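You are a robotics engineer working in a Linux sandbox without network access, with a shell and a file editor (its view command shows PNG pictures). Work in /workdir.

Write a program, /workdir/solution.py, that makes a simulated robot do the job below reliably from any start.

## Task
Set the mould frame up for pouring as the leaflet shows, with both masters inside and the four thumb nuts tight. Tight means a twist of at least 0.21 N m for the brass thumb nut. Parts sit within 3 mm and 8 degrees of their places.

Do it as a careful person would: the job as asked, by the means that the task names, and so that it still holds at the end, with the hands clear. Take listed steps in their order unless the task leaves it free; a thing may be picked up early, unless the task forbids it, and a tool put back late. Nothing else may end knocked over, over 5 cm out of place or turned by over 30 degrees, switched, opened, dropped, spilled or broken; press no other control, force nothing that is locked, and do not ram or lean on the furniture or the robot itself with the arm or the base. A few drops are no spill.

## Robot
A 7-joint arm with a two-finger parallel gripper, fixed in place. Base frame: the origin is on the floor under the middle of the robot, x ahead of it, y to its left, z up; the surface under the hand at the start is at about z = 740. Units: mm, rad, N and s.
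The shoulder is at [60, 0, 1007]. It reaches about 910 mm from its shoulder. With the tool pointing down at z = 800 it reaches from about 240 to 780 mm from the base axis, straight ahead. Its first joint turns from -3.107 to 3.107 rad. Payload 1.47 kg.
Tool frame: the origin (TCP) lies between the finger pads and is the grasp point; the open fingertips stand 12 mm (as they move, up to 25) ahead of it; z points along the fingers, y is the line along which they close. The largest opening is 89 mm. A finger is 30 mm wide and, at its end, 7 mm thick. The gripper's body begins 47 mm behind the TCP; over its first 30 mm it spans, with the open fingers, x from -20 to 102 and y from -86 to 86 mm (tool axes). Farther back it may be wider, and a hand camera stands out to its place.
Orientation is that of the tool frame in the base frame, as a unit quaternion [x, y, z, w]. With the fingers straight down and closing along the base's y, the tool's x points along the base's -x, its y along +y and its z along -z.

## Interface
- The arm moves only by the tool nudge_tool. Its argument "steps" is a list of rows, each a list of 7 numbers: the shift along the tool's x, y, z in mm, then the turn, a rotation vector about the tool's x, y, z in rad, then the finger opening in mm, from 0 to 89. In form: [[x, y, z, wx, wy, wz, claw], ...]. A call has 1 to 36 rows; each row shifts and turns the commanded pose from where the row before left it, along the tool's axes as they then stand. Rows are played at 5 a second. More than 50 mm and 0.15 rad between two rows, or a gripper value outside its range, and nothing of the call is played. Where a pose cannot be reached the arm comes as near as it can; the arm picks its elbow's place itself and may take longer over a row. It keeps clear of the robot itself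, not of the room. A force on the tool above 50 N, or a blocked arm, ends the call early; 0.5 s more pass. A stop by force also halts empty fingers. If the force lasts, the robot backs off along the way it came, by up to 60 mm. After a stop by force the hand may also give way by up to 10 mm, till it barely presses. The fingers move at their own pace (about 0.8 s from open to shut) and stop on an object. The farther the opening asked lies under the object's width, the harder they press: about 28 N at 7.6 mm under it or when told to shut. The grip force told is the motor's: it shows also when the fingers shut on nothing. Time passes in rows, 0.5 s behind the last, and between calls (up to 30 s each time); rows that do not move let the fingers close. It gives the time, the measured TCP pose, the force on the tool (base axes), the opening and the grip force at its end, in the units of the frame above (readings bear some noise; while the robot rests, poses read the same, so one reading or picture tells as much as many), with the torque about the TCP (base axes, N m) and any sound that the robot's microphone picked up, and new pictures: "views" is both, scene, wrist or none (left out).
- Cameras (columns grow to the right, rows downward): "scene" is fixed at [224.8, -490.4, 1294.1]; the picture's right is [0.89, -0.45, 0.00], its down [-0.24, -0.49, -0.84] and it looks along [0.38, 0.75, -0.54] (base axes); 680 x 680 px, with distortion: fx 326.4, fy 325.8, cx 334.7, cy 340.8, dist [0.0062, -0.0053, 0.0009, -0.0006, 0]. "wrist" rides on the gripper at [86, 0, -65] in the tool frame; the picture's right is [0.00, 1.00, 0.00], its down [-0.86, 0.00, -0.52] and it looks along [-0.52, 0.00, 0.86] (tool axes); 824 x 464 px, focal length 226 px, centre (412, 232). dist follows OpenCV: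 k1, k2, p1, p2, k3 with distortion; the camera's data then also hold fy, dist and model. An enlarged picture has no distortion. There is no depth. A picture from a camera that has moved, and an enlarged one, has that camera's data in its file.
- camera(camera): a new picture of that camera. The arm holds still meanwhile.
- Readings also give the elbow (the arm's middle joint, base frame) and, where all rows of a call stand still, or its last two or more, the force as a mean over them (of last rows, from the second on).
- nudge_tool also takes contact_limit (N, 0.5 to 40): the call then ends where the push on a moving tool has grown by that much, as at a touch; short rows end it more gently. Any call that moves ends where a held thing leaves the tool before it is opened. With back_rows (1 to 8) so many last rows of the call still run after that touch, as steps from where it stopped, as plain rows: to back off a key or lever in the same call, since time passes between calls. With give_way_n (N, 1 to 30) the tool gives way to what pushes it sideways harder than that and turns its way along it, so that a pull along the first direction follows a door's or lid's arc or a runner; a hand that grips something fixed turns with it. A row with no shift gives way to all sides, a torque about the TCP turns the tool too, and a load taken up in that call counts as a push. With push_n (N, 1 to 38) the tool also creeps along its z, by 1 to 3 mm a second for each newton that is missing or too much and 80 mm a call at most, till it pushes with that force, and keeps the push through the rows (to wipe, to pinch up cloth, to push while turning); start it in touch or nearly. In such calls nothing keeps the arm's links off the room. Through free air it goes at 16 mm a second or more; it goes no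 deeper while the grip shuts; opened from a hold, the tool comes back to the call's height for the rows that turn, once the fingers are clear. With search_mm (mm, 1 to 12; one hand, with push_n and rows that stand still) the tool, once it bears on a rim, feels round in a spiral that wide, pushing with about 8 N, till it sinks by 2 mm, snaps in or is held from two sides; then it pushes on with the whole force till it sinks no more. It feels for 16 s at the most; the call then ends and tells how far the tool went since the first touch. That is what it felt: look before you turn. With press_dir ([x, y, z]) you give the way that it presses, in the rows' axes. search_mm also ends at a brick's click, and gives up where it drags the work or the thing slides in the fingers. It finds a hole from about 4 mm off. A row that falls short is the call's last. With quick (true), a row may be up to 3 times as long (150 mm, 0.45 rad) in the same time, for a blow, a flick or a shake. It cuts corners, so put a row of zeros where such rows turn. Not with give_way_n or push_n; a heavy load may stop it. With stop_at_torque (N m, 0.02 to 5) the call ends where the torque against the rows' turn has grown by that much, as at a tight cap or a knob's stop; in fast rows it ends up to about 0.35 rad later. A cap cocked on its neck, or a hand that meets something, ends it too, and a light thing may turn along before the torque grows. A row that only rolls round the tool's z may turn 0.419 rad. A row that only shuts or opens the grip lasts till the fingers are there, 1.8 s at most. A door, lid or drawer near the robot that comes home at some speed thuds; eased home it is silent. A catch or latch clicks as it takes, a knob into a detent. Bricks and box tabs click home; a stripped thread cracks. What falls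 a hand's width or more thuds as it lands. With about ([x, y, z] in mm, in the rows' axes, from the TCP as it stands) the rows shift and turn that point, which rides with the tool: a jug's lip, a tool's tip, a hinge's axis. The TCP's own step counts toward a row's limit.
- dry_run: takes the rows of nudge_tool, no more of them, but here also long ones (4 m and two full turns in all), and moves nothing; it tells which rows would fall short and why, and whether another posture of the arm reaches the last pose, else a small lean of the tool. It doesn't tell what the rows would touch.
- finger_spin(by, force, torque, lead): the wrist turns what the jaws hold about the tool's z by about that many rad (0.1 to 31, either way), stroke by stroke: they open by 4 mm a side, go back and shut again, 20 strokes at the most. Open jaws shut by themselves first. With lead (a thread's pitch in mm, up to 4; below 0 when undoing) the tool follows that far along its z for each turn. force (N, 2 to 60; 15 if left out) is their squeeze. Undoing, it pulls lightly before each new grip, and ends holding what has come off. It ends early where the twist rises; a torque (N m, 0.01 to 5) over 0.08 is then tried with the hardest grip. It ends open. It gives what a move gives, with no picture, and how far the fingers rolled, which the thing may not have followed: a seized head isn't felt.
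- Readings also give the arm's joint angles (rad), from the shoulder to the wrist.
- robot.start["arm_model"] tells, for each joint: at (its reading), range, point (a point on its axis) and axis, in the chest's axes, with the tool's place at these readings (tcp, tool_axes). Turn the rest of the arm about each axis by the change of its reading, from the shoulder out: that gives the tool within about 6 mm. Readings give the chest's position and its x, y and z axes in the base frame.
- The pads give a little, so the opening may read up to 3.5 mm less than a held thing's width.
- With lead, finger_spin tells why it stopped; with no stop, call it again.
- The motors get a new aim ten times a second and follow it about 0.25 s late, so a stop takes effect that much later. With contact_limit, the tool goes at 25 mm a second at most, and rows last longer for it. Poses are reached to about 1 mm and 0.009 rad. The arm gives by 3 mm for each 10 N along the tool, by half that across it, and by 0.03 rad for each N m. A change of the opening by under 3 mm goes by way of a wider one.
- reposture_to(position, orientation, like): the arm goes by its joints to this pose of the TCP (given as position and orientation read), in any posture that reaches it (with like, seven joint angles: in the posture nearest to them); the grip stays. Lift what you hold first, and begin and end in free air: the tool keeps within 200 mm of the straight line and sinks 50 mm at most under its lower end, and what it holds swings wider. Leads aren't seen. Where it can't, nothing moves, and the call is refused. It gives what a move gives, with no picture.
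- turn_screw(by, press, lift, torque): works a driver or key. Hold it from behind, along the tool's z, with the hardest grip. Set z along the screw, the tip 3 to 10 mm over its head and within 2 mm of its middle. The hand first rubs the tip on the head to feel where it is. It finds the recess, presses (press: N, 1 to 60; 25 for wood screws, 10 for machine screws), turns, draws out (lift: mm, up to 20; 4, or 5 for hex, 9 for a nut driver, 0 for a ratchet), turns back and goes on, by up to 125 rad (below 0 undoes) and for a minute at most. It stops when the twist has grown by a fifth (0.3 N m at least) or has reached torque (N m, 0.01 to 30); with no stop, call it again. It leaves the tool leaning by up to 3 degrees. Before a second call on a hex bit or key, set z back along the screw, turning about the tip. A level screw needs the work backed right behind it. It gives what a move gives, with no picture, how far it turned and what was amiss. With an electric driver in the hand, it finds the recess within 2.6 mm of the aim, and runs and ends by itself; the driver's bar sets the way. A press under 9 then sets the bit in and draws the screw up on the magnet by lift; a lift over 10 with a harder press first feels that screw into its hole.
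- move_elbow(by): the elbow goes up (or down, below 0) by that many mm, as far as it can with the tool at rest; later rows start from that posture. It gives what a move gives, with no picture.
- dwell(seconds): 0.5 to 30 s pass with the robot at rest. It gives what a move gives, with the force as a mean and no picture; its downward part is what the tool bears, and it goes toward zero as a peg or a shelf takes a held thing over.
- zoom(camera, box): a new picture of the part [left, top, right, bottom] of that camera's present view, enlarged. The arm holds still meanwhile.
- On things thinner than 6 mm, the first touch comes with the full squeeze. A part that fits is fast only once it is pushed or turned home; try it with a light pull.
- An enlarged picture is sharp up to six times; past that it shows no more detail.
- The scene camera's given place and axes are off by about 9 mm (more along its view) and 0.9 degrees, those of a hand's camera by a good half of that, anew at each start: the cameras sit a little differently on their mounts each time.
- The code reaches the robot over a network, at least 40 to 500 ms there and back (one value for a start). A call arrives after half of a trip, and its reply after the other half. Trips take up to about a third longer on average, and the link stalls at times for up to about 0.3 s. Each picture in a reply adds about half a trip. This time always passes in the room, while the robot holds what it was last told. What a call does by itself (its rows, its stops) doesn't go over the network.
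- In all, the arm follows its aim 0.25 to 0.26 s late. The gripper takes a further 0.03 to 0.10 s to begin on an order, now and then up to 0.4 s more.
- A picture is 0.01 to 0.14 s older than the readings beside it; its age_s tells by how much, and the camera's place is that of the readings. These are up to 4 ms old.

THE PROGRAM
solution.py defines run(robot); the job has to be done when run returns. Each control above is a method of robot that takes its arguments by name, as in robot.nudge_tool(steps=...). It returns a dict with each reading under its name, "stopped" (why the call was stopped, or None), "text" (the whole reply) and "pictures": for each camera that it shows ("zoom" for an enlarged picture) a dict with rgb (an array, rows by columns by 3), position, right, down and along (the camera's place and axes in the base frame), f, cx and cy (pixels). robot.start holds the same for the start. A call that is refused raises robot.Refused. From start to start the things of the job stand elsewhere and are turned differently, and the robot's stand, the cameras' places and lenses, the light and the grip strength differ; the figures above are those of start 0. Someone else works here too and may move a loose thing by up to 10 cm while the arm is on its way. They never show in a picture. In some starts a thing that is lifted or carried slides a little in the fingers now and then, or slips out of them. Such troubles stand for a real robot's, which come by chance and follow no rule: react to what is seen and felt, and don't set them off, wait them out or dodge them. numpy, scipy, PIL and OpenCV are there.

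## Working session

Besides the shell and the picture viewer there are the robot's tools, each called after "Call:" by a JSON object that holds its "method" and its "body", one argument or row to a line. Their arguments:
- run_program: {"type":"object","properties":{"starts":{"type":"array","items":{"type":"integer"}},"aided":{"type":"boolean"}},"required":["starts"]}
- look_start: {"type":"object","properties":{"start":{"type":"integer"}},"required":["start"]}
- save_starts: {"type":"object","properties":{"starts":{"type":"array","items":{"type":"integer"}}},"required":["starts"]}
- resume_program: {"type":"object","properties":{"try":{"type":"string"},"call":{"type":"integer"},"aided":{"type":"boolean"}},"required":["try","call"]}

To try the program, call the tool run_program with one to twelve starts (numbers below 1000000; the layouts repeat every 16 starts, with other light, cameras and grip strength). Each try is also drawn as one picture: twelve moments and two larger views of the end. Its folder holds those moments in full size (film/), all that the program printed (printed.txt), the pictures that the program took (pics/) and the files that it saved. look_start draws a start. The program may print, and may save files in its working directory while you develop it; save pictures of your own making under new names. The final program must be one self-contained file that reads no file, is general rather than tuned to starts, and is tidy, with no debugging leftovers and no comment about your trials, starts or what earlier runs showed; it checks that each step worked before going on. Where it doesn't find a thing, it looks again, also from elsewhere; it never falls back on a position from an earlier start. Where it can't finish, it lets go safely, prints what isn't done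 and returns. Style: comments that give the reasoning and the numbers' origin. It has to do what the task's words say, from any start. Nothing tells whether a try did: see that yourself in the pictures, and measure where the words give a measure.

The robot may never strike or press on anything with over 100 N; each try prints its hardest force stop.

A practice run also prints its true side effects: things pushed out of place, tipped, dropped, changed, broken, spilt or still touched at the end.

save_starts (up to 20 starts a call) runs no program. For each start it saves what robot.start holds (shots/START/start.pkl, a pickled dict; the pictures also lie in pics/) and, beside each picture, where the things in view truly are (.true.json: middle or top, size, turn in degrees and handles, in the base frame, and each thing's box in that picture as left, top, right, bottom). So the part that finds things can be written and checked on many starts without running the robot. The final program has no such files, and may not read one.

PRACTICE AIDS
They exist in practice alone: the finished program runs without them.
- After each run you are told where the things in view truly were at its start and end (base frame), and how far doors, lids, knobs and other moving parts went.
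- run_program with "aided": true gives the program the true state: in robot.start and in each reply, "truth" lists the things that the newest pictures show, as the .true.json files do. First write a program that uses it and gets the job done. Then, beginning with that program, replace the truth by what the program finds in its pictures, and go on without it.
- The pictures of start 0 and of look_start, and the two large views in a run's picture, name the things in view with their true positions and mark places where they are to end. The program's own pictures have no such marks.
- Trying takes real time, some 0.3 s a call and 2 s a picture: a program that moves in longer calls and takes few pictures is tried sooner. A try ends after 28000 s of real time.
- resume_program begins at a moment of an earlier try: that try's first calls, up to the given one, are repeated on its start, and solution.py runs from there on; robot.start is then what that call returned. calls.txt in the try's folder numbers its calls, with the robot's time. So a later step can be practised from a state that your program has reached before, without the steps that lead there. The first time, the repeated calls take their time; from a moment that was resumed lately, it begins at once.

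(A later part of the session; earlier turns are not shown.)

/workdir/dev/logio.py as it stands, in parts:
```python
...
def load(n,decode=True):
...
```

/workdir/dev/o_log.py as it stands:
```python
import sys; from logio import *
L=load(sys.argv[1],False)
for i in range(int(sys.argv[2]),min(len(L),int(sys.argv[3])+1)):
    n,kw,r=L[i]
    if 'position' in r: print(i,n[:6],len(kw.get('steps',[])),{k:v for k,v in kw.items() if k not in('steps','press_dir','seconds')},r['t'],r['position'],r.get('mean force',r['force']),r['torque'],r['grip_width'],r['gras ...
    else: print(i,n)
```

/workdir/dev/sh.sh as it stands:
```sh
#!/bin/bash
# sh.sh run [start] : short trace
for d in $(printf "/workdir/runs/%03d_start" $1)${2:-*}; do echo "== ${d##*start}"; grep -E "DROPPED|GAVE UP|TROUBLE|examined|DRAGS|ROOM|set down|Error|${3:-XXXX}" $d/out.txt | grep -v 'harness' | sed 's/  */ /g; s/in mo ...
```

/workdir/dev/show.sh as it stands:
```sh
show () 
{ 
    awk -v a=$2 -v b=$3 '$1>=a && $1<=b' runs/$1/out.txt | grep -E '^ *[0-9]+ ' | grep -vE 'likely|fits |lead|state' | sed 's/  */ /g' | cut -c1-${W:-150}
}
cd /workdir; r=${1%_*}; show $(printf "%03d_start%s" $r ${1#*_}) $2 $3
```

Call:
{"method": "run_program", "body": {
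  "starts": [1,2,4,7,9,10,11,14],
  "aided": true
}}

```text
start 1: the program ran to its end; ended at 1713 s after 920 calls; force stops 0; side effects: none; picture: runs/051_start1/film.png
truly, at the start (base frame, mm): mould frame base middle [380.0, 338.0, 788.0], turned -51.0 degrees; toadstool master middle [320.0, 206.0, 762.0], turned -157.0 degrees; acorn master middle [404.0, 99.0, 762.0], turned -170.0 degrees; blue register key middle [533.0, 96.0, 751.0], turned -42.0 degrees; blue register key middle [539.0, 0.0, 751.0], turned 60.0 degrees; blue register key middle [377.0, 158.0, 751.0], turned -4.0 degrees; blue register key middle [712.0, 155.0, 751.0], turned 43.0 degrees; slotted corner post middle [138.0, 525.0, 770.0], turned 142.0 degrees; slotted corner post middle [124.0, 350.0, 770.0], turned -167.0 degrees; slotted corner post middle [90.0, 398.0, 770.0], turned 46.0 degrees; slotted corner post middle [229.0, 294.0, 770.0], turned -65.0 degrees; short acrylic wall middle [466.0, 162.0, 778.0], turned -51.0 degrees; short acrylic wall middle [495.0, 185.0, 778.0], turned -51.0 degrees; long acrylic wall middle [523.0, 209.0, 778.0], turned -51.0 degrees; long acrylic wall middle [552.0, 232.0, 778.0], turned -51.0 degrees; teal top plate middle [201.0, 431.0, 758.0], turned -43.0 degrees
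truly, at the end (base frame, mm): mould frame base middle [379.0, 338.0, 788.0], turned -51.0 degrees; toadstool master middle [367.0, 355.0, 779.0], turned -176.0 degrees; acorn master middle [394.0, 319.0, 779.0], turned -171.0 degrees; blue register key middle [381.0, 288.0, 768.0], turned 87.0 degrees; blue register key middle [378.0, 388.0, 768.0], turned -10.0 degrees; blue register key middle [331.0, 350.0, 768.0], turned -56.0 degrees; blue register key middle [428.0, 326.0, 768.0], turned 112.0 degrees; slotted corner post middle [459.0, 319.0, 787.0], turned 129.0 degrees; slotted corner post middle [377.0, 420.0, 787.0], turned -136.0 degrees; slotted corner post middle [382.0, 255.0, 787.0], turned 40.0 degrees; slotted corner post middle [300.0, 356.0, 787.0], turned -143.0 degrees; short acrylic wall middle [339.0, 388.0, 787.0], turned 40.0 degrees; short acrylic wall middle [421.0, 288.0, 787.0], turned 39.0 degrees; long acrylic wall middle [341.0, 305.0, 787.0], turned 129.0 degrees; long acrylic wall middle [419.0, 370.0, 787.0], turned 129.0 degrees; teal top plate middle [380.0, 339.0, 821.0], turned -51.0 degrees
solution.py:1110: RuntimeWarning: divide by zero encountered in divide
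  fringe = skin[:60] / (abs(skin[:60]) / (kind.solid.size / 2 + 6))[:, ::2].max(1, keepdims=True) * (1, 0, 1)
solution.py:1110: RuntimeWarning: invalid value encountered in divide
  fringe = skin[:60] / (abs(skin[:60]) / (kind.solid.size / 2 + 6))[:, ::2].max(1, keepdims=True) * (1, 0, 1)
solution.py:1110: RuntimeWarning: invalid value encountered in multiply
  fringe = skin[:60] / (abs(skin[:60]) / (kind.solid.size / 2 + 6))[:, ::2].max(1, keepdims=True) * (1, 0, 1)
5 troubles

start 2: the program ran to its end; ended at 1408 s after 889 calls; force stops 0; side effects: frame acorn on the floor; picture: runs/051_start2/film.png
truly, at the start (base frame, mm): mould frame base middle [448.0, -69.0, 788.0], turned -92.0 degrees; toadstool master middle [299.0, -168.0, 762.0], turned 58.0 degrees; acorn master middle [324.0, -9.0, 762.0], turned 31.0 degrees; blue register key middle [346.0, -95.0, 751.0], turned 174.0 degrees; blue register key middle [423.0, -200.0, 751.0], turned -178.0 degrees; blue register key middle [308.0, -109.0, 751.0], turned 99.0 degrees; blue register key middle [547.0, -435.0, 751.0], turned -128.0 degrees; slotted corner post middle [525.0, 238.0, 770.0], turned -177.0 degrees; slotted corner post middle [300.0, -69.0, 770.0], turned -120.0 degrees; slotted corner post middle [291.0, -242.0, 770.0], turned -126.0 degrees; slotted corner post middle [300.0, 267.0, 770.0], turned 91.0 degrees; short acrylic wall middle [402.0, -284.0, 778.0], turned -85.0 degrees; short acrylic wall middle [438.0, -280.0, 778.0], turned -85.0 degrees; long acrylic wall middle [475.0, -277.0, 778.0], turned -85.0 degrees; long acrylic wall middle [512.0, -273.0, 778.0], turned -85.0 degrees; teal top plate middle [399.0, 134.0, 758.0], turned -95.0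 degrees
truly, at the end (base frame, mm): mould frame base middle [448.0, -69.0, 788.0], turned -92.0 degrees; toadstool master middle [299.0, -168.0, 762.0], turned 58.0 degrees; acorn master middle [285.0, 332.0, 14.0], turned -59.0 degrees; blue register key middle [479.0, -30.0, 768.0], turned 64.0 degrees; blue register key middle [417.0, -108.0, 768.0], turned -80.0 degrees; blue register key middle [420.0, -29.0, 768.0], turned 167.0 degrees; blue register key middle [477.0, -109.0, 768.0], turned 173.0 degrees; slotted corner post middle [525.0, 238.0, 770.0], turned -177.0 degrees; slotted corner post middle [300.0, -69.0, 770.0], turned -120.0 degrees; slotted corner post middle [291.0, -242.0, 770.0], turned -126.0 degrees; slotted corner post middle [300.0, 267.0, 770.0], turned 91.0 degrees; short acrylic wall middle [402.0, -284.0, 778.0], turned -85.0 degrees; short acrylic wall middle [438.0, -280.0, 778.0], turned -85.0 degrees; long acrylic wall middle [475.0, -277.0, 778.0], turned -85.0 degrees; long acrylic wall middle [512.0, -273.0, 778.0], turned -85.0 degrees; teal top plate middle [399.0, 134.0, 758.0], turned -95.0 degrees
Stopped: no acorn master is to be seen.
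 8 troubles

start 4: the program ran to its end; ended at 1564 s after 899 calls; force stops 0; side effects: none; picture: runs/051_start4/film.png
truly, at the start (base frame, mm): mould frame base middle [458.0, -43.0, 788.0], turned -88.0 degrees; toadstool master middle [287.0, -54.0, 762.0], turned 148.0 degrees; acorn master middle [325.0, 4.0, 762.0], turned 116.0 degrees; blue register key middle [335.0, -92.0, 751.0], turned 57.0 degrees; blue register key middle [310.0, -177.0, 751.0], turned 55.0 degrees; blue register key middle [526.0, -329.0, 751.0], turned 37.0 degrees; blue register key middle [389.0, -368.0, 751.0], turned -74.0 degrees; slotted corner post middle [294.0, 172.0, 770.0], turned -118.0 degrees; slotted corner post middle [321.0, 101.0, 770.0], turned 74.0 degrees; slotted corner post middle [467.0, 288.0, 770.0], turned 168.0 degrees; slotted corner post middle [327.0, 54.0, 770.0], turned 72.0 degrees; short acrylic wall middle [368.0, -240.0, 778.0], turned -97.0 degrees; short acrylic wall middle [405.0, -245.0, 778.0], turned -97.0 degrees; long acrylic wall middle [441.0, -249.0, 778.0], turned -97.0 degrees; long acrylic wall middle [478.0, -254.0, 778.0], turned -97.0 degrees; teal top plate middle [464.0, 168.0, 758.0], turned -85.0 degrees
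truly, at the end (base frame, mm): mould frame base middle [457.0, -42.0, 788.0], turned -88.0 degrees; toadstool master middle [457.0, -21.0, 779.0], turned 80.0 degrees; acorn master middle [459.0, -67.0, 779.0], turned 38.0 degrees; blue register key middle [426.0, -4.0, 768.0], turned 89.0 degrees; blue register key middle [485.0, -2.0, 768.0], turned 7.0 degrees; blue register key middle [489.0, -82.0, 768.0], turned 139.0 degrees; blue register key middle [429.0, -84.0, 768.0], turned 46.0 degrees; slotted corner post middle [409.0, -109.0, 787.0], turned -177.0 degrees; slotted corner post middle [505.0, 24.0, 787.0], turned -178.0 degrees; slotted corner post middle [510.0, -106.0, 787.0], turned 2.0 degrees; slotted corner post middle [405.0, 21.0, 787.0], turned 1.0 degrees; short acrylic wall middle [455.0, 22.0, 787.0], turned 2.0 degrees; short acrylic wall middle [460.0, -108.0, 787.0], turned 2.0 degrees; long acrylic wall middle [407.0, -43.0, 787.0], turned -88.0 degrees; long acrylic wall middle [507.0, -42.0, 787.0], turned -88.0 degrees; teal top plate middle [457.0, -43.0, 821.0], turned -88.0 degrees
4 troubles

start 7: the program ran to its end; ended at 1589 s after 925 calls; force stops 0; side effects: none; picture: runs/051_start7/film.png
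truly, at the start (base frame, mm): mould frame base middle [329.0, 408.0, 788.0], turned -47.0 degrees; toadstool master middle [502.0, 199.0, 762.0], turned -106.0 degrees; acorn master middle [53.0, 594.0, 762.0], turned -144.0 degrees; blue register key middle [522.0, 143.0, 751.0], turned -82.0 degrees; blue register key middle [639.0, 347.0, 751.0], turned 162.0 degrees; blue register key middle [417.0, 152.0, 751.0], turned -102.0 degrees; blue register key middle [302.0, 266.0, 751.0], turned -22.0 degrees; slotted corner post middle [166.0, 380.0, 770.0], turned 38.0 degrees; slotted corner post middle [208.0, 792.0, 770.0], turned 13.0 degrees; slotted corner post middle [338.0, 213.0, 770.0], turned 10.0 degrees; slotted corner post middle [21.0, 523.0, 770.0], turned 52.0 degrees; short acrylic wall middle [427.0, 267.0, 778.0], turned -45.0 degrees; short acrylic wall middle [453.0, 293.0, 778.0], turned -45.0 degrees; long acrylic wall middle [479.0, 319.0, 778.0], turned -45.0 degrees; long acrylic wall middle [505.0, 345.0, 778.0], turned -45.0 degrees; teal top plate middle [186.0, 553.0, 758.0], turned -49.0 degrees
truly, at the end (base frame, mm): mould frame base middle [329.0, 408.0, 788.0], turned -47.0 degrees; toadstool master middle [314.0, 425.0, 779.0], turned 28.0 degrees; acorn master middle [346.0, 391.0, 779.0], turned 129.0 degrees; blue register key middle [334.0, 359.0, 768.0], turned 41.0 degrees; blue register key middle [377.0, 399.0, 768.0], turned -35.0 degrees; blue register key middle [323.0, 457.0, 768.0], turned -178.0 degrees; blue register key middle [279.0, 417.0, 768.0], turned -89.0 degrees; slotted corner post middle [321.0, 490.0, 787.0], turned -48.0 degrees; slotted corner post middle [410.0, 395.0, 787.0], turned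 -41.0 degrees; slotted corner post middle [248.0, 422.0, 787.0], turned 45.0 degrees; slotted corner post middle [337.0, 326.0, 787.0], turned 40.0 degrees; short acrylic wall middle [284.0, 456.0, 787.0], turned 43.0 degrees; short acrylic wall middle [374.0, 360.0, 787.0], turned 43.0 degrees; long acrylic wall middle [292.0, 375.0, 787.0], turned 133.0 degrees; long acrylic wall middle [365.0, 442.0, 787.0], turned 133.0 degrees; teal top plate middle [329.0, 409.0, 821.0], turned -47.0 degrees
solution.py:1110: RuntimeWarning: divide by zero encountered in divide
  fringe = skin[:60] / (abs(skin[:60]) / (kind.solid.size / 2 + 6))[:, ::2].max(1, keepdims=True) * (1, 0, 1)
solution.py:1110: RuntimeWarning: invalid value encountered in divide
  fringe = skin[:60] / (abs(skin[:60]) / (kind.solid.size / 2 + 6))[:, ::2].max(1, keepdims=True) * (1, 0, 1)
solution.py:1110: RuntimeWarning: invalid value encountered in multiply
  fringe = skin[:60] / (abs(skin[:60]) / (kind.solid.size / 2 + 6))[:, ::2].max(1, keepdims=True) * (1, 0, 1)
5 troubles

start 9: the program ran to its end; ended at 1396 s after 759 calls; force stops 0; side effects: none; picture: runs/051_start9/film.png
truly, at the start (base frame, mm): mould frame base middle [382.0, 281.0, 788.0], turned -36.0 degrees; toadstool master middle [396.0, 80.0, 762.0], turned 82.0 degrees; acorn master middle [568.0, 50.0, 762.0], turned -42.0 degrees; blue register key middle [277.0, 209.0, 751.0], turned -138.0 degrees; blue register key middle [511.0, -20.0, 751.0], turned -92.0 degrees; blue register key middle [298.0, 147.0, 751.0], turned -66.0 degrees; blue register key middle [431.0, 45.0, 751.0], turned -172.0 degrees; slotted corner post middle [107.0, 391.0, 770.0], turned 21.0 degrees; slotted corner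 post middle [117.0, 474.0, 770.0], turned -143.0 degrees; slotted corner post middle [141.0, 363.0, 770.0], turned -29.0 degrees; slotted corner post middle [346.0, 633.0, 770.0], turned 103.0 degrees; short acrylic wall middle [498.0, 128.0, 778.0], turned -45.0 degrees; short acrylic wall middle [524.0, 154.0, 778.0], turned -45.0 degrees; long acrylic wall middle [550.0, 180.0, 778.0], turned -45.0 degrees; long acrylic wall middle [576.0, 206.0, 778.0], turned -45.0 degrees; teal top plate middle [241.0, 425.0, 758.0], turned -36.0 degrees
truly, at the end (base frame, mm): mould frame base middle [381.0, 281.0, 788.0], turned -36.0 degrees; toadstool master middle [364.0, 295.0, 779.0], turned -174.0 degrees; acorn master middle [400.0, 267.0, 779.0], turned 12.0 degrees; blue register key middle [367.0, 328.0, 768.0], turned 126.0 degrees; blue register key middle [431.0, 282.0, 768.0], turned 142.0 degrees; blue register key middle [331.0, 280.0, 768.0], turned -92.0 degrees; blue register key middle [396.0, 234.0, 768.0], turned -48.0 degrees; slotted corner post middle [359.0, 360.0, 787.0], turned -34.0 degrees; slotted corner post middle [404.0, 202.0, 787.0], turned -124.0 degrees; slotted corner post middle [299.0, 279.0, 787.0], turned -127.0 degrees; slotted corner post middle [464.0, 283.0, 787.0], turned 52.0 degrees; short acrylic wall middle [329.0, 320.0, 787.0], turned 54.0 degrees; short acrylic wall middle [434.0, 243.0, 787.0], turned 54.0 degrees; long acrylic wall middle [352.0, 240.0, 787.0], turned -36.0 degrees; long acrylic wall middle [412.0, 322.0, 787.0], turned -36.0 degrees; teal top plate middle [381.0, 281.0, 821.0], turned -36.0 degrees
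3 troubles

start 10: the program ran to its end; ended at 1438 s after 830 calls; force stops 0; side effects: none; picture: runs/051_start10/film.png
truly, at the start (base frame, mm): mould frame base middle [367.0, 357.0, 788.0], turned -44.0 degrees; toadstool master middle [117.0, 352.0, 762.0], turned -117.0 degrees; acorn master middle [279.0, 265.0, 762.0], turned 124.0 degrees; blue register key middle [532.0, 95.0, 751.0], turned -116.0 degrees; blue register key middle [685.0, 291.0, 751.0], turned 134.0 degrees; blue register key middle [688.0, 175.0, 751.0], turned 168.0 degrees; blue register key middle [685.0, 118.0, 751.0], turned -17.0 degrees; slotted corner post middle [202.0, 273.0, 770.0], turned -154.0 degrees; slotted corner post middle [188.0, 625.0, 770.0], turned -59.0 degrees; slotted corner post middle [342.0, 186.0, 770.0], turned -55.0 degrees; slotted corner post middle [119.0, 431.0, 770.0], turned -168.0 degrees; short acrylic wall middle [456.0, 169.0, 778.0], turned -39.0 degrees; short acrylic wall middle [480.0, 198.0, 778.0], turned -39.0 degrees; long acrylic wall middle [503.0, 227.0, 778.0], turned -39.0 degrees; long acrylic wall middle [526.0, 255.0, 778.0], turned -39.0 degrees; teal top plate middle [215.0, 491.0, 758.0], turned -50.0 degrees
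truly, at the end (base frame, mm): mould frame base middle [367.0, 357.0, 788.0], turned -44.0 degrees; toadstool master middle [350.0, 373.0, 779.0], turned -82.0 degrees; acorn master middle [384.0, 341.0, 779.0], turned 121.0 degrees; blue register key middle [317.0, 364.0, 768.0], turned -85.0 degrees; blue register key middle [416.0, 351.0, 768.0], turned -29.0 degrees; blue register key middle [375.0, 309.0, 768.0], turned -145.0 degrees; blue register key middle [359.0, 406.0, 768.0], turned -79.0 degrees; slotted corner post middle [285.0, 367.0, 787.0], turned -136.0 degrees; slotted corner post middle [448.0, 348.0, 787.0], turned 136.0 degrees; slotted corner post middle [355.0, 439.0, 787.0], turned 45.0 degrees; slotted corner post middle [378.0, 276.0, 787.0], turned 137.0 degrees; short acrylic wall middle [320.0, 403.0, 787.0], turned 46.0 degrees; short acrylic wall middle [414.0, 313.0, 787.0], turned 46.0 degrees; long acrylic wall middle [331.0, 322.0, 787.0], turned 136.0 degrees; long acrylic wall middle [401.0, 394.0, 787.0], turned 136.0 degrees; teal top plate middle [366.0, 358.0, 821.0], turned -44.0 degrees
solution.py:1110: RuntimeWarning: divide by zero encountered in divide
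  fringe = skin[:60] / (abs(skin[:60]) / (kind.solid.size / 2 + 6))[:, ::2].max(1, keepdims=True) * (1, 0, 1)
solution.py:1110: RuntimeWarning: invalid value encountered in divide
  fringe = skin[:60] / (abs(skin[:60]) / (kind.solid.size / 2 + 6))[:, ::2].max(1, keepdims=True) * (1, 0, 1)
solution.py:1110: RuntimeWarning: invalid value encountered in multiply
  fringe = skin[:60] / (abs(skin[:60]) / (kind.solid.size / 2 + 6))[:, ::2].max(1, keepdims=True) * (1, 0, 1)
3 troubles

start 11: the program ran to its end; ended at 1438 s after 845 calls; force stops 0; side effects: none; picture: runs/051_start11/film.png
truly, at the start (base frame, mm): mould frame base middle [443.0, 262.0, 788.0], turned -45.0 degrees; toadstool master middle [202.0, 294.0, 762.0], turned 41.0 degrees; acorn master middle [264.0, 230.0, 762.0], turned -125.0 degrees; blue register key middle [302.0, 267.0, 751.0], turned -128.0 degrees; blue register key middle [718.0, 70.0, 751.0], turned 157.0 degrees; blue register key middle [324.0, 146.0, 751.0], turned -36.0 degrees; blue register key middle [494.0, -25.0, 751.0], turned -24.0 degrees; slotted corner post middle [156.0, 325.0, 770.0], turned 147.0 degrees; slotted corner post middle [178.0, 444.0, 770.0], turned -116.0 degrees; slotted corner post middle [177.0, 382.0, 770.0], turned 121.0 degrees; slotted corner post middle [409.0, 104.0, 770.0], turned 18.0 degrees; short acrylic wall middle [513.0, 36.0, 778.0], turned -54.0 degrees; short acrylic wall middle [543.0, 58.0, 778.0], turned -54.0 degrees; long acrylic wall middle [573.0, 80.0, 778.0], turned -54.0 degrees; long acrylic wall middle [603.0, 101.0, 778.0], turned -54.0 degrees; teal top plate middle [305.0, 410.0, 758.0], turned -42.0 degrees
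truly, at the end (base frame, mm): mould frame base middle [442.0, 262.0, 788.0], turned -45.0 degrees; toadstool master middle [427.0, 276.0, 779.0], turned -124.0 degrees; acorn master middle [460.0, 245.0, 779.0], turned -130.0 degrees; blue register key middle [436.0, 310.0, 768.0], turned 127.0 degrees; blue register key middle [492.0, 255.0, 768.0], turned -68.0 degrees; blue register key middle [393.0, 269.0, 768.0], turned -51.0 degrees; blue register key middle [449.0, 213.0, 768.0], turned 11.0 degrees; slotted corner post middle [361.0, 272.0, 787.0], turned 136.0 degrees; slotted corner post middle [524.0, 251.0, 787.0], turned 44.0 degrees; slotted corner post middle [452.0, 180.0, 787.0], turned 133.0 degrees; slotted corner post middle [432.0, 343.0, 787.0], turned 134.0 degrees; short acrylic wall middle [397.0, 309.0, 787.0], turned 45.0 degrees; short acrylic wall middle [488.0, 215.0, 787.0], turned 45.0 degrees; long acrylic wall middle [407.0, 226.0, 787.0], turned -45.0 degrees; long acrylic wall middle [478.0, 297.0, 787.0], turned -45.0 degrees; teal top plate middle [442.0, 261.0, 821.0], turned -45.0 degrees
solution.py:1110: RuntimeWarning: divide by zero encountered in divide
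  fringe = skin[:60] / (abs(skin[:60]) / (kind.solid.size / 2 + 6))[:, ::2].max(1, keepdims=True) * (1, 0, 1)
solution.py:1110: RuntimeWarning: invalid value encountered in divide
  fringe = skin[:60] / (abs(skin[:60]) / (kind.solid.size / 2 + 6))[:, ::2].max(1, keepdims=True) * (1, 0, 1)
solution.py:1110: RuntimeWarning: invalid value encountered in multiply
  fringe = skin[:60] / (abs(skin[:60]) / (kind.solid.size / 2 + 6))[:, ::2].max(1, keepdims=True) * (1, 0, 1)
5 troubles

start 14: the program ran to its end; ended at 1515 s after 920 calls; force stops 1, the hardest at 50 N; side effects: none; picture: runs/051_start14/film.png
truly, at the start (base frame, mm): mould frame base middle [479.0, 371.0, 788.0], turned -50.0 degrees; toadstool master middle [393.0, 282.0, 762.0], turned -177.0 degrees; acorn master middle [556.0, 97.0, 762.0], turned -68.0 degrees; blue register key middle [325.0, 380.0, 751.0], turned -141.0 degrees; blue register key middle [767.0, 123.0, 751.0], turned -33.0 degrees; blue register key middle [340.0, 300.0, 751.0], turned -169.0 degrees; blue register key middle [869.0, 311.0, 751.0], turned 169.0 degrees; slotted corner post middle [265.0, 354.0, 770.0], turned -92.0 degrees; slotted corner post middle [198.0, 478.0, 770.0], turned -95.0 degrees; slotted corner post middle [125.0, 502.0, 770.0], turned -66.0 degrees; slotted corner post middle [455.0, 235.0, 770.0], turned -113.0 degrees; short acrylic wall middle [559.0, 211.0, 778.0], turned -51.0 degrees; short acrylic wall middle [588.0, 235.0, 778.0], turned -51.0 degrees; long acrylic wall middle [617.0, 258.0, 778.0], turned -51.0 degrees; long acrylic wall middle [646.0, 281.0, 778.0], turned -51.0 degrees; teal top plate middle [324.0, 515.0, 758.0], turned -40.0 degrees
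truly, at the end (base frame, mm): mould frame base middle [479.0, 370.0, 788.0], turned -50.0 degrees; toadstool master middle [465.0, 387.0, 779.0], turned 117.0 degrees; acorn master middle [495.0, 351.0, 779.0], turned -37.0 degrees; blue register key middle [477.0, 420.0, 768.0], turned 109.0 degrees; blue register key middle [481.0, 321.0, 768.0], turned -104.0 degrees; blue register key middle [430.0, 381.0, 768.0], turned 174.0 degrees; blue register key middle [527.0, 358.0, 768.0], turned -2.0 degrees; slotted corner post middle [399.0, 388.0, 787.0], turned -134.0 degrees; slotted corner post middle [482.0, 288.0, 787.0], turned -138.0 degrees; slotted corner post middle [559.0, 352.0, 787.0], turned 129.0 degrees; slotted corner post middle [476.0, 453.0, 787.0], turned -50.0 degrees; short acrylic wall middle [437.0, 421.0, 787.0], turned 39.0 degrees; short acrylic wall middle [521.0, 319.0, 787.0], turned 39.0 degrees; long acrylic wall middle [441.0, 337.0, 787.0], turned 129.0 degrees; long acrylic wall middle [517.0, 403.0, 787.0], turned 130.0 degrees; teal top plate middle [479.0, 370.0, 821.0], turned 129.0 degrees
solution.py:1110: RuntimeWarning: divide by zero encountered in divide
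  fringe = skin[:60] / (abs(skin[:60]) / (kind.solid.size / 2 + 6))[:, ::2].max(1, keepdims=True) * (1, 0, 1)
solution.py:1110: RuntimeWarning: invalid value encountered in divide
  fringe = skin[:60] / (abs(skin[:60]) / (kind.solid.size / 2 + 6))[:, ::2].max(1, keepdims=True) * (1, 0, 1)
solution.py:1110: RuntimeWarning: invalid value encountered in multiply
  fringe = skin[:60] / (abs(skin[:60]) / (kind.solid.size / 2 + 6))[:, ::2].max(1, keepdims=True) * (1, 0, 1)
7 troubles
```

```bash
cd /workdir/dev; ./sh.sh 51
```

```text
== 1
 220 examined acorn master [421. 145.8 763. ] 0 0.85 0.85 1.0
 506 TROUBLE no toadstool master is to be seen | 10.8
 551 examined toadstool master [357.5 350.8 777.4] 65 0.77 0.77 0.97
 572 set down 0 [549.3 85. 762.5] [-0.6 0.1 0.1] 54 True [-0.1 0.9 -0.1 1.4 0.7 1.6 -2.6]
 610 DROPPED top plate from [344. 356. 869.] mf [-37. -16. 128.]
 657 examined top plate [330.1 365.3 832.4] 18 0.91 0.91 1.0
 700 DROPPED thumb nut from [458. 58. 868.] mf [ 266. -118. 127.]
 730 examined thumb nut [478.4 -11.6 747.5] 0 0.82 0.82 1.0
 769 DROPPED thumb nut from [607. 21. 787.] mf [390. -28. 46.]
 800 examined thumb nut [607.2 20.7 747.4] 0 0.8 0.8 1.0
 840 DROPPED funnel from [ 58. 484. 825.] mf [-317. -157. 84.]
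 890 examined funnel [ 53.3 483.4 753.2] 69 0.85 0.85 1.0
== 10
 106 examined blue key [663.1 69. 751.7] 0 0.93 0.93 1.0
 175 set down 0 [549. 85.1 751.2] [0.1 0.2 0.2] 12 True [ 0.2 0.6 -0.1 1.8 0. 1. -0. ]
 468 DROPPED top plate from [215. 492. 869.] mf [-202. -10. 128.]
 498 examined top plate [214.9 492.3 757.7] 0 0.95 0.95 1.0
 536 DROPPED thumb nut from [331. 172. 868.] mf [ 104. -158. 127.]
 566 examined thumb nut [289.7 221.3 742.5] 0 0.73 0.73 1.0
 584 examined thumb nut [289.6 221.2 742.6] 0 0.69 0.69 1.0
 600 set down 90 [548.4 84.8 764.5] [-0.4 -0.1 -0.2] 54 True [ 0.6 0.7 -0.1 1.8 -0.9 1.2 2.5]
 619 examined thumb nut [545.3 83.1 753.6] 90 0.57 0.57 1.0
 636 set down 0 [549.3 85.1 750.3] [ 0.4 0.1 -0.2] 36 True [ 0.3 0.9 -0.1 1.2 0.1 1.6 -0.1]
 679 DROPPED thumb nut from [443. 152. 869.] mf [198. -95. 128.]
 709 examined thumb nut [446.4 140.4 753.5] 147 0.85 0.85 1.0
 728 set down 90 [548.5 85.3 758.4] [-0.4 0.4 0. ] 36 True [-0.1 1. 0.5 1.2 -0.3 1.7 0.2]
 758 examined thumb nut [544.4 84.2 753.2] 94 0.56 0.56 1.0
 776 set down 0 [548.8 84.3 752.6] [-0. -0.6 -0.2] 54 True [-0.4 0.9 0.3 1.5 0.4 1.4 -2.5]
 821 DROPPED funnel from [366. 358. 865.] mf [ 0. 0. 124.]
== 11
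 442 DROPPED top plate from [305. 409. 800.] mf [-202. 7. 59.]
 473 examined top plate [304.1 408.4 757.6] 0 0.96 0.96 1.0
 481 TROUBLE the top plate has left the fingers | stopped in row 5: the held thing left th 14.9
 513 examined top plate [303.8 407.7 757.7] 0 0.96 0.96 1.0
 556 DROPPED thumb nut from [538. 47. 868.] mf [218. -85. 127.]
 603 examined thumb nut [550.1 24.3 766.3] 40 0.78 0.78 1.0
 618 set down 0 [663.8 132.2 747.6] [0.1 1.3 0.3] 11 True [ 0.2 1. 0.1 1.1 -0.1 1.2 0. ]
 660 DROPPED thumb nut from [657. -4. 868.] mf [339. -37. 127.]
 691 examined thumb nut [663.8 -77.2 746.7] 180 0.83 0.83 1.0
 708 set down 90 [691.5 101.9 751.9] [-0.3 -0.6 -1.9] 16 False [ 0.3 1. -0.1 1.1 -0.1 1.2 -1. ]
 727 examined thumb nut [692.9 107.7 754.3] 95 0.51 0.51 1.0
 744 set down 0 [664.1 130.8 750.5] [ 0.4 -0.2 -0.2] 36 True [ 0.1 1.1 -0.2 0.9 0.7 1.5 0.8]
 786 DROPPED funnel from [365. 635. 866.] mf [-319. 210. 125.]
 818 examined funnel [364.1 633.8 765.2] 0 0.96 0.96 1.0
== 14
 70 TROUBLE the hand touched something on its way down to the blue key | stopped in row 2: the force on the to
 99 examined blue key [340.3 299.8 751.4] 0 0.89 0.89 1.0
 111 examined toadstool master [376.7 317.7 763.1] 0 0.65 0.65 1.0
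 187 TROUBLE the blue key finds no way into its place | 13.4
 248 set down 0 [696.6 156.4 751.3] [ 1.3 -0.3 0.4] 68 True [-0.6 1.1 0.6 1.5 0.8 0.9 -2.2]
 555 DROPPED top plate from [385. 455. 868.] mf [-125. -19. 127.]
 599 examined top plate [351.7 516.2 757.7] 9 0.86 0.96 0.94
 654 DROPPED thumb nut from [493. 140. 793.] mf [ 188. -134. 52.]
 684 examined thumb nut [492. 146. 747.2] 0 0.75 0.75 1.0
 727 DROPPED thumb nut from [569. 301. 867.] mf [111. 26. 127.]
 756 examined thumb nut [555.9 296.2 747. ] 180 0.65 0.65 0.87
 768 TROUBLE the arm was stopped on its way: stopped in row 13: the held thing left the tool; the commanded po
 797 examined thumb nut [395.6 471.4 747.4] 0 0.87 0.87 1.0
 838 DROPPED funnel from [449. 575. 885.] mf [-178. 106. 145.]
 868 examined funnel [487.6 608.7 753. ] 69 0.84 0.84 1.0
 889 set down 69 [681. 170.5 754. ] [-0.5 -0.5 0.5] 36 True [ 0.6 0.9 -0.3 1.3 -0.5 1.1 2. ]
== 2
 113 examined blue key [345. -95.1 751.5] 180 0.0 0.0 1.0
 113 TROUBLE the blue key is not where it was | 27.6
 144 examined blue key [ 341.3 -179.9 751.6] 0 0.99 0.99 1.0
 212 TROUBLE the arm was stopped on its way: stopped in row 2: the held thing left the tool; the commanded pos
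 262 examined blue key [ 402.5 -432.9 747.1] 90 0.85 0.85 1.0
 275 TROUBLE the arm was stopped on its way: stopped in row 2: the held thing left the tool; the commanded pos
 325 examined blue key [ 397.5 -435.3 747.4] 90 0.86 0.86 1.0
 345 set down 0 [517.8 159.3 752.4] [-0.4 -0. 0.1] 28 True [-1.8 -0.7 1.9 2.4 1.6 1. 1. ]
 388 TROUBLE the arm was stopped on its way: stopped in row 1: the held thing left the tool; the commanded pos
 443 examined acorn master [ 299.1 -167.8 787.4] 180 0.26 0.26 0.87
 470 examined acorn master [322.5 -6.5 762.2] 180 0.0 0.0 1.0
 482 examined acorn master [ 337.3 -340.4 753.4] 0 0.28 0.46 0.64
 495 examined acorn master [ 412. -395.3 754.5] 0 0.37 0.51 0.65
 508 examined acorn master [639.4 206.4 799.1] 85 0.14 0.14 1.0
 520 examined acorn master [648.8 202.6 799.9] 131 0.16 0.2 0.98
 520 TROUBLE no acorn master is to be seen | 88.7
 567 examined acorn master [ 298.3 -166.4 768. ] 173 0.32 0.53 0.43
 579 examined acorn master [ 336.3 -340.4 760.9] 0 0.26 0.26 0.91
 592 examined acorn master [322.5 -6.5 762.2] 180 0.0 0.0 1.0
 617 examined acorn master [640.5 203.6 800.8] 127 0.17 0.19 0.98
 630 examined acorn master [ 411.8 -395.3 753.4] 0 0.29 0.49 0.64
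 642 examined acorn master [650.6 203.2 802.9] 133 0.2 0.2 1.0
 642 TROUBLE no acorn master is to be seen | 88.7
 688 examined acorn master [ 298.2 -168.1 788.3] 180 0.23 0.23 0.96
 702 examined acorn master [ 336.7 -340.4 761.9] 0 0.28 0.28 0.91
 715 examined acorn master [322.5 -6.5 762.2] 180 0.0 0.0 1.0
 741 examined acorn master [ 411.6 -395.3 754.2] 2 0.34 0.52 0.64
 753 examined acorn master [639.9 205.1 810.8] 13 0.16 0.16 0.98
 765 examined acorn master [650.5 204.8 806.3] 162 0.22 0.22 1.0
 765 TROUBLE no acorn master is to be seen | 88.7
 812 examined acorn master [ 298.4 -166.4 767.7] 173 0.34 0.53 0.44
 824 examined acorn master [ 336.6 -340.5 761.5] 0 0.27 0.27 0.91
 836 examined acorn master [322.5 -6.5 762.2] 180 0.0 0.0 1.0
 861 examined acorn master [640.4 203.4 800.8] 127 0.18 0.2 0.98
 875 examined acorn master [ 411.7 -395.3 753.4] 0 0.3 0.49 0.65
 887 examined acorn master [646.9 200.8 800.3] 128 0.15 0.17 1.0
 887 TROUBLE no acorn master is to be seen | 88.7
 887 GAVE UP acorn master no acorn master is to be seen
== 4
 480 DROPPED thumb nut from [ 373. -180. 868.] mf [135. -89. 127.]
 528 examined thumb nut [ 370.2 -184.8 753.8] 90 0.59 0.59 0.98
 543 set down 90 [ 377.1 -368.6 754.1] [ 0.1 -0.8 0.3] 0 True [-0.7 0.3 -0.2 2.2 0.1 0.6 -0.1]
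 573 examined thumb nut [ 376.9 -369.6 754. ] 90 0.63 0.63 1.0
 600 set down 0 [ 377.3 -367.4 750.6] [0.4 0.4 0. ] 36 True [-0.9 0.8 -0. 1.4 0.2 1.5 0.2]
 645 DROPPED thumb nut from [ 510. -106. 855.] mf [ 65. 52. 114.]
 700 examined thumb nut [543.5 -99.1 757. ] 71 0.52 0.52 0.58
 710 DROPPED thumb nut from [ 564. -288. 867.] mf [250. 99. 127.]
 741 examined thumb nut [ 574.3 -276.8 746.7] 180 0.72 0.72 1.0
 756 set down 90 [ 376.9 -367.5 751.5] [ 0.1 0.3 -2.1] 10 True [-0.4 0.6 -0.5 1.9 0.3 0.9 -0.2]
 786 examined thumb nut [ 393.3 -387.5 747.4] 0 0.84 0.84 1.0
 828 DROPPED funnel from [496. 24. 936.] mf [-65. 42. 195.]
 875 examined funnel [496.6 8.8 838.6] 68 0.84 0.84 1.0
== 7
 333 set down 0 [497.7 184.9 770.4] [-0.4 -0.2 0.4] 28 True [-0.3 0.2 0.6 2.4 0.9 0.3 -1.7]
 491 DROPPED top plate from [185. 551. 823.] mf [-202. -7. 82.]
 523 examined top plate [184.4 554.1 757.4] 0 0.96 0.96 1.0
 576 DROPPED thumb nut from [556. 248. 808.] mf [273. 55. 67.]
 608 examined thumb nut [564.5 208.2 742.5] 0 0.74 0.74 1.0
 625 set down 90 [498.9 186.4 751. ] [ 0.9 1.3 -2.7] 9 True [ 0.3 0.5 0.1 2. -0.1 0.8 0.1]
 655 examined thumb nut [521.6 196.1 747.3] 0 0.9 0.9 1.0
 694 DROPPED thumb nut from [604. 272. 786.] mf [289. 107. 46.]
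 727 examined thumb nut [604.7 271.4 747.4] 0 0.81 0.81 1.0
 736 TROUBLE the arm was stopped on its way: stopped in row 13: the held thing left the tool; the commanded po
 783 examined thumb nut [488.3 339.7 766.1] 31 0.79 0.79 1.0
 800 set down 0 [498.4 185. 750.4] [ 0.3 -0.1 0.2] 20 True [ 0.6 0.6 -0.2 1.8 0.1 1.1 -0.1]
 847 DROPPED funnel from [216. 594. 885.] mf [-213. 44. 145.]
 894 examined funnel [167.1 562. 753. ] 69 0.79 0.79 1.0
== 9
 500 DROPPED thumb nut from [496. 30. 787.] mf [ 241. -135. 46.]
 531 examined thumb nut [496.6 29.8 747.6] 0 0.76 0.76 1.0
 542 TROUBLE the arm was stopped on its way: stopped in row 8: the held thing left the tool; the commanded pos
 572 examined thumb nut [444.6 198.8 747. ] 176 0.71 0.71 0.8
 591 set down 90 [529.3 4.9 759.4] [ 0.1 0.4 -0.1] 36 True [ 0.1 0.9 -0.2 1.4 0.1 1.6 -0.1]
 621 examined thumb nut [550.5 5.3 747.5] 0 0.76 0.76 1.0
 662 DROPPED funnel from [262. 337. 886.] mf [-129. -25. 146.]
 710 examined funnel [265. 348.6 753.7] 69 0.82 0.82 0.99
 731 set down 0 [528.6 4.9 765.7] [-0.7 0.2 0.8] 68 True [-0.4 1.3 0.1 0.8 0.4 2.1 -2.6]
```

```bash
cd /workdir/dev; cat o_true.py; python3 - <<'EOF'
from logio import *
L=load('51_14',False)
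for i,(n,kw,r) in enumerate(L):
    s=r.get('stopped') or ''
    if s and ('contact_limit' not in kw or 60<i<75): print(i,n,{k:v for k,v in kw.items() if k!='steps'},r['position'],r['force'],s[:200])
EOF
python3 o_log.py 51_14 64 71 | cut -c1-200; python3 o_true.py 51_14 toadstool 0 112 | cut -c1-150; echo; python3 o_log.py 51_2 384 392 | cut -c1-220; python3 o_true.py 51_2 acorn 380 420| cut -c1-150; echo; python3 o_true.py 51_1 toadstool 230 510 | cut -c1-150; ./show.sh 51_1 235 300
```

```text
"""o_true.py run word a b: truth of things with that word, where it changes between calls a and b"""
import sys; from logio import *
L=load(sys.argv[1],False); seen=[]
for i in range(int(sys.argv[3]),min(int(sys.argv[4]),len(L))):
    for t in (L[i][2].get('truth') or []):
        if sys.argv[2] in t['name'] and 'centre' in t and not any(np.linalg.norm(np.array(t['centre'])-s)<1.5 for s in seen):
            seen.append(np.array(t['centre'])); print(i,t['name'][:12],*[t.get(k) for k in('centre','tilt','yaw')])
67 nudge_tool {} [343.5, 304.6, 803.5] [0.1, 0.6, 2.0] stopped in row 4: the force on the tool passed its limit at 50 N (the readings are from after the stop); the commanded pose is now the measured one
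70 nudge_tool {'contact_limit': 4} [342.8, 303.4, 802.8] [0.1, -0.3, 1.3] stopped in row 2: the force on the tool changed by as much as was asked; the commanded pose now lies on the row's line, as far along as the tool got
711 finger_spin {'by': 31, 'lead': 1.0, 'torque': 0.3} [399.2, 388.2, 855.0] [0.6, -0.8, -0.2] the twist at the wrist rose to the torque asked for
768 nudge_tool {} [271.3, 454.0, 941.3] [-2.9, 0.8, 1.1] stopped in row 13: the held thing left the tool; the commanded pose is now the measured one
824 finger_spin {'by': 31, 'lead': 1.0, 'torque': 0.3} [558.6, 352.2, 854.4] [0.5, -0.3, 1.0] the twist at the wrist rose to the torque asked for
64 dwell 0 {} 69.9 [599.6, 313.1, 912.0] [0.13, -0.18, 0.15] [0.0, -0.01, 0.0] 88.9 0.2  
65 zoom
66 nudge_ 10 {} 77.3 [340.3, 298.6, 885.9] [-0.2, 0.2, 0.9] [0.0, 0.03, 0.0] 28.1 0.1  
67 nudge_ 4 {} 79.0 [343.5, 304.6, 803.5] [0.1, 0.6, 2.0] [0.0, -0.05, 0.03] 28.1 0.1 stopped in row 4: the force on the tool passed its limit at  
68 dwell 0 {} 80.0 [343.5, 304.6, 803.6] [-0.13, 0.23, 1.42] [-0.01, -0.02, 0.04] 28.1 0.6  
69 zoom
70 nudge_ 6 {'contact_limit': 4} 81.1 [342.8, 303.4, 802.8] [0.1, -0.3, 1.3] [-0.01, 0.0, -0.04] 28.1 0.0 stopped in row 2: the force on the tool changed by as much a 
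71 nudge_ 1 {} 82.1 [342.8, 303.4, 802.8] [-0.04, 0.06, 0.14] [0.02, 0.02, -0.01] 32.2 0.0  
0 toadstool ma [393.0, 282.0, 762.0] 0 -177.0
67 toadstool ma [376.0, 317.0, 762.0] 0 180.0

384 nudge_ 1 {} 590.4 [323.5, -9.4, 788.1] [0.1, -0.06, 0.14] [0.03, 0.03, 0.0] 23.9 22.3  
385 nudge_ 5 {'contact_limit': 6} 592.1 [322.5, -8.5, 809.7] [-0.7, 0.4, 0.6] [0.01, 0.03, 0.0] 23.9 22.0  
386 nudge_ 4 {} 593.7 [322.5, -6.3, 910.7] [0.1, -0.3, -0.1] [0.0, -0.01, -0.01] 15.5 0.1  
387 move_e 0 {'by': 150} 595.1 [322.5, -6.5, 910.2] [0.0, 0.7, 0.3] [0.01, -0.02, 0.01] 16.4 0.1  ['heard: thud, thud']
388 nudge_ 6 {} 596.0 [322.4, -6.5, 909.8] [-1.1, -0.1, 0.0] [-0.02, -0.06, 0.02] 16.4 0.0 stopped in row 1: the held thing left the tool; the commande 
389 nudge_ 1 {} 597.2 [322.3, -6.9, 909.7] [-0.03, 0.09, -0.05] [-0.01, 0.0, -0.01] 31.3 0.0  
390 nudge_ 1 {} 598.6 [322.3, -6.9, 909.7] [-0.2, -0.04, 0.14] [0.0, -0.03, 0.01] 35.3 0.0  
391 nudge_ 21 {} 603.6 [447.4, 250.2, 964.6] [0.1, -0.6, -0.1] [0.01, -0.02, -0.02] 88.7 0.0  
392 dwell 0 {} 604.8 [447.5, 249.9, 964.7] [-0.33, -0.06, 0.12] [-0.02, -0.04, -0.01] 88.7 0.0  
380 acorn master [324.0, -9.0, 762.0] 0 31.0
385 acorn master [324.0, -8.0, 783.0] 1 31.0
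386 acorn master [262.0, 94.0, 766.0] 54 25.0
387 acorn master [274.0, 314.0, 19.0] 135 -50.0
388 acorn master [285.0, 332.0, 14.0] 100 -59.0

230 toadstool ma [320.0, 206.0, 762.0] 0 -157.0
257 toadstool ma [321.0, 206.0, 783.0] 0 -156.0
258 toadstool ma [321.0, 205.0, 883.0] 1 -156.0
259 toadstool ma [367.0, 356.0, 885.0] 0 -47.0
264 toadstool ma [366.0, 355.0, 804.0] 5 -47.0
265 toadstool ma [366.0, 358.0, 792.0] 5 -47.0
266 toadstool ma [366.0, 355.0, 792.0] 5 -47.0
269 toadstool ma [366.0, 357.0, 787.0] 5 -47.0
274 toadstool ma [365.0, 356.0, 786.0] 5 -47.0
278 toadstool ma [363.0, 353.0, 782.0] 25 -47.0
279 toadstool ma [361.0, 353.0, 782.0] 26 -49.0
335 toadstool ma [357.0, 351.0, 777.0] 65 -53.0
 235 hold [ 0.03 -0.16 -0.11] [ 0.49 -0.16 -0.62] -11.0 0.87 0.9 
 241 first [-1. 0. 3.7]
 241 touch 0 [-1. 0. 3.7]
 242 down [-0.7 0.2 1. ] [-1. 1. 3.] False
 243 down [-0.6 -0. 0.9] [-0. -1. 5.] False
 248 base [ 0.25 -0.05 0. ] 0 0.98 0.74
 248 sits [-0.38 -1.03 -0.88] -0.9 0.93 1.0
 252 toadstool master [320. 205. 762.] seen [-0.7 0.6 0. ] 0.57 1.0 w 33 47 tilt 0 0 gap 25.0
 256 width 32.4 [-0.1 0.1 -0.1] [-1. 0. -0.3] 19.4 [ 1. -0.1 -0.4 2.8 -0.1 0.5 0.7]
 261 base [-0.13 -0.03 0. ] 3 0.93 0.57
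 263 hold [ 0.17 -0.03 0.07] [-0.22 -0.01 0.69] -0.0 0.43 0.45 
 263 hold [ 0.17 -0.03 0.07] [-0.21 -0.07 0.71] -1.0 0.43 0.45 
 269 first [-0.7 0.6 6.1]
 269 touch 0 [-0.7 0.6 6.1]
 270 down [-0.4 0.4 5.8] [-0. -1. 1.] True
 271 down [-0.3 0.5 5.8] [-1. -1. 0.] True
 273 down [-0.5 0.2 5.9] [ 0. -0. -0.] True
 275 down [-1.1 -0. 4.4] [-2. 0. 0.] True
 277 down [-1.7 -1.2 1.4] [-4. -5. 8.] False
 282 base [0.32 0.25 0. ] -2 0.96 0.68
 282 sits [-1.12 0.01 -0.25] -0.3 0.2 1.0
 285 felt top [-0.2 1.2 1.6] [-0.5 -0.4 1. ] True
 290 corner post [229. 294. 770.] seen [ 0.1 -0.3 0. ] 0.98 1.0 w 22 36 tilt 0 0 gap 24.3
 294 width 22.1 [-0. 0.1 -0.1] [-1. 0.2 0.4] 22.2 [ 1.4 -0.1 -0.4 2.7 -0.1 0.5 -0.9]
 299 base [-0.09 -0.43 0. ] 0 0.88 0.51
```

```bash
cd /workdir/dev; python3 - <<'EOF'
import glob,re,collections,numpy as np
S=collections.defaultdict(list); C=collections.defaultdict(list); H=collections.defaultdict(list); F=[]
for f in sorted(glob.glob('/workdir/runs/0[345]*/out.txt')):
    if int(f.split('/')[3][:3])<37: continue
    kind=None; tag=f.split('/')[3].replace('start','')[1:]
    for l in open(f):
        m=re.match(r'\s*(\d+) ([a-z ]+) \[.*seen',l)
        if m: kind=m[2]
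        w=l.split()
        if len(w)>1 and w[1]=='sits': S[kind].append((float(w[-2]),float(w[-1]),tag+':'+w[0]))
        if len(w)>1 and w[1]=='felt': F.append((tag,w[0],kind,S[kind][-1][0],re.search(r'\[.*?\]',l)[0]))
        if len(w)>1 and w[1]=='contents': C[w[2]].append((float(w[-2]),float(w[-1]),tag+':'+w[0]))
for D in S,C:
    for k,v in D.items():
        v.sort(); print(k,len(v),np.percentile([x[0] for x in v],(3,10,25,50,90)).round(2),v[:4])
    print()
for x in F: print(*x)
EOF
cat o_pic.py | head -20; python3 o_log.py 51_1 263 279 | cut -c1-170
```

```text
blue key 186 [0.91 0.95 0.98 1.   1.  ] [(0.0, 0.83, '46_20:251'), (0.0, 0.83, '46_22:93'), (0.48, 0.52, '46_20:116'), (0.83, 0.86, '51_4:92')]
acorn master 45 [0.3  0.91 0.93 0.94 0.98] [(0.0, 1.0, '46_17:258'), (0.02, 1.0, '46_12:284'), (0.91, 1.0, '41_3:203'), (0.91, 1.0, '46_23:463')]
toadstool master 44 [0.38 0.75 0.77 0.8  0.83] [(0.2, 1.0, '51_1:282'), (0.26, 1.0, '37_40:252'), (0.68, 1.0, '45_53:244'), (0.75, 1.0, '41_0:278')]
corner post 168 [0.78 0.84 0.87 0.89 0.96] [(0.71, 0.7, '41_6:364'), (0.73, 0.51, '46_18:420'), (0.74, 0.68, '45_48:276'), (0.74, 0.72, '46_16:531')]
short wall 66 [0.84 0.91 0.96 0.98 1.  ] [(0.0, 0.48, '41_13:438'), (0.7, 0.48, '37_44:381'), (0.85, 0.48, '45_48:417'), (0.86, 0.49, '51_7:413')]
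long wall 58 [0.37 0.51 0.65 0.84 1.  ] [(0.26, 0.48, '45_53:473'), (0.35, 0.48, '51_7:445'), (0.38, 0.5, '41_3:592'), (0.4, 0.51, '45_57:827')]
top plate 26 [0.9  0.92 0.95 0.96 0.98] [(0.89, 0.94, '51_4:469'), (0.91, 0.95, '45_52:556'), (0.92, 0.93, '45_54:473'), (0.92, 0.95, '37_47:474')]
thumb nut 90 [0.   0.77 0.88 0.95 1.  ] [(0.0, 0.0, '37_46:521'), (0.0, 0.0, '45_58:516'), (0.0, 0.0, '45_59:679'), (0.0, 0.0, '51_7:833')]
funnel 25 [0.86 0.87 0.87 0.88 0.91] [(0.86, 1.0, '45_59:707'), (0.86, 1.0, '51_10:825'), (0.87, 1.0, '37_42:657'), (0.87, 1.0, '37_47:637')]

blue 140 [0.87 0.9  0.93 0.97 1.  ] [(0.67, 0.89, '51_1:506'), (0.83, 0.87, '45_53:541'), (0.86, 0.88, '41_10:717'), (0.86, 0.88, '41_11:577')]
acorn 35 [0.93 0.94 0.96 0.97 0.99] [(0.13, 1.0, '45_57:857'), (0.93, 1.0, '41_3:948'), (0.94, 1.0, '46_12:596'), (0.94, 1.0, '51_10:459')]
toadstool 35 [0.69 0.74 0.76 0.77 0.82] [(0.14, 1.0, '51_1:506'), (0.69, 1.0, '45_53:541'), (0.74, 1.0, '41_3:948'), (0.74, 1.0, '45_51:429')]

37_40 255 toadstool master 0.26 [ 0.9 -0.9 -5.5]
37_44 356 short wall 1.0 [0.7 0.6 0.3]
37_45 824 corner post 0.96 [0.1 0.4 0.3]
37_46 524 thumb nut 0.0 [-0.3 -0.1  0.4]
41_10 417 short wall 1.0 [-0.3  0.4  0.4]
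41_10 713 long wall 0.99 [-0.2  1.2  0.2]
41_11 573 long wall 1.0 [1.2 0.5 0.4]
41_6 367 corner post 0.71 [ 3.5 -0.6  2.3]
41_8 336 short wall 0.96 [ 1.1 -0.5 -0.1]
45_53 476 long wall 0.26 [1.2 0.8 0.3]
45_53 537 long wall 0.96 [0.2 0.9 0.6]
45_58 519 thumb nut 0.0 [-0.2  1.1  0.6]
45_59 682 thumb nut 0.0 [0.  0.9 0.6]
46_12 513 corner post 0.88 [ 0.1  0.4 -0.1]
46_18 248 acorn master 0.93 [ 1.1 -0.3  0.2]
46_18 423 corner post 0.73 [ 2.  -0.5  0.3]
46_20 392 blue key 1.0 [-0.1 -0.5  0.1]
51_1 285 toadstool master 0.2 [-0.2  1.2  1.6]
51_10 828 funnel 0.86 [ 0.4  0.6 -0.7]
51_11 286 corner post 0.94 [0.4 0.1 0.4]
51_7 449 long wall 0.35 [1.5 1.8 0.6]
51_7 836 thumb nut 0.0 [-0.1 -0.1  0.9]
51_9 490 thumb nut 0.0 [-0.2 -0.6  0.8]
import sys; from logio import *; from mont import mont
ims=[]
for a in sys.argv[3:]:
    run,idx=a.split(':'); L=load(run,False)
    for i in map(int,idx.split(',')):
        while not L[i][2].get('pictures'): i-=1
        p=list(L[i][2]['pictures'].values())[-1]; im=cv2.imdecode(p['jpg'],1); im=cv2.resize(im,(824,464),interpolation=cv2.INTER_AREA); cv2.putText(im,f'{run}:{i}',(5,22),0,0.8,(0,255,255),2); ims.append(im)
mont(ims,'/tmp/m.png',int(sys.argv[1]),float(sys.argv[2]))
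263 zoom
264 nudge_ 5 {} 372.1 [365.7, 352.9, 828.3] [0.2, -0.7, 0.6] [-0.02, 0.03, 0.03] 32.4 19.2  
265 nudge_ 5 {'contact_limit': 4} 373.8 [366.2, 355.9, 816.0] [0.0, 0.3, -0.4] [0.0, 0.0, -0.06] 32.4 19.1  
266 nudge_ 1 {} 374.8 [366.5, 353.4, 816.0] [-0.2, -0.5, -0.9] [0.01, -0.01, 0.0] 32.4 18.9  
267 nudge_ 1 {} 375.7 [367.4, 353.9, 815.9] [0.5, 0.0, 0.1] [0.04, 0.0, 0.01] 32.4 19.2  
268 nudge_ 1 {} 376.6 [366.2, 353.5, 816.1] [0.1, 0.1, 0.2] [0.0, 0.01, -0.02] 32.4 18.7  
269 nudge_ 6 {'contact_limit': 3} 378.5 [365.6, 354.8, 811.1] [-0.3, -0.4, -0.1] [0.01, -0.03, 0.02] 32.4 19.4 stopped in row 6: the force on the tool changed by as much 
270 nudge_ 4 {'contact_limit': 8} 380.1 [366.0, 354.5, 810.8] [-0.2, -0.8, 0.8] [0.01, 0.01, 0.0] 32.4 18.8 stopped in row 4: the force on the tool changed by as much a 
271 nudge_ 4 {'contact_limit': 8} 381.8 [366.0, 354.5, 810.7] [-0.7, -0.8, 0.5] [-0.03, 0.01, 0.0] 32.4 19.3 stopped in row 4: the force on the tool changed by as much a 
272 nudge_ 8 {'push_n': 4, 'give_way_n': 1} 384.2 [366.1, 354.6, 810.7] [-0.24, -0.77, 3.49] [0.02, -0.04, 0.03] 32.4 19.1  
273 nudge_ 4 {'contact_limit': 8} 385.7 [365.8, 354.2, 810.8] [0.4, -0.3, -0.1] [0.01, -0.03, -0.01] 32.4 16.8 stopped in row 4: the force on the tool changed by as much 
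274 nudge_ 3 {'push_n': 2.5} 387.1 [365.5, 354.0, 810.6] [-1.4, -1.3, 4.4] [0.01, -0.01, 0.01] 32.4 17.1  
275 nudge_ 4 {'contact_limit': 8} 388.8 [365.3, 354.0, 809.4] [-2.0, 0.0, 0.2] [-0.01, 0.01, 0.0] 31.9 15.6 stopped in row 4: the force on the tool changed by as much a 
276 nudge_ 8 {'push_n': 4, 'give_way_n': 1} 391.1 [365.3, 354.4, 808.7] [-0.52, -1.03, 3.43] [0.01, -0.03, -0.03] 31.9 16.0  
277 nudge_ 3 {'contact_limit': 8} 392.4 [364.7, 352.8, 806.3] [-3.5, -4.7, 7.8] [-0.02, 0.09, 0.06] 31.1 16.2  
278 nudge_ 1 {} 394.0 [364.6, 352.5, 806.2] [0.06, -0.02, 0.5] [0.01, -0.03, -0.01] 39.3 0.6  
279 nudge_ 4 {} 395.6 [364.2, 352.8, 880.9] [-0.5, -0.2, 0.6] [0.0, -0.05, -0.02] 39.3 0.1  
```

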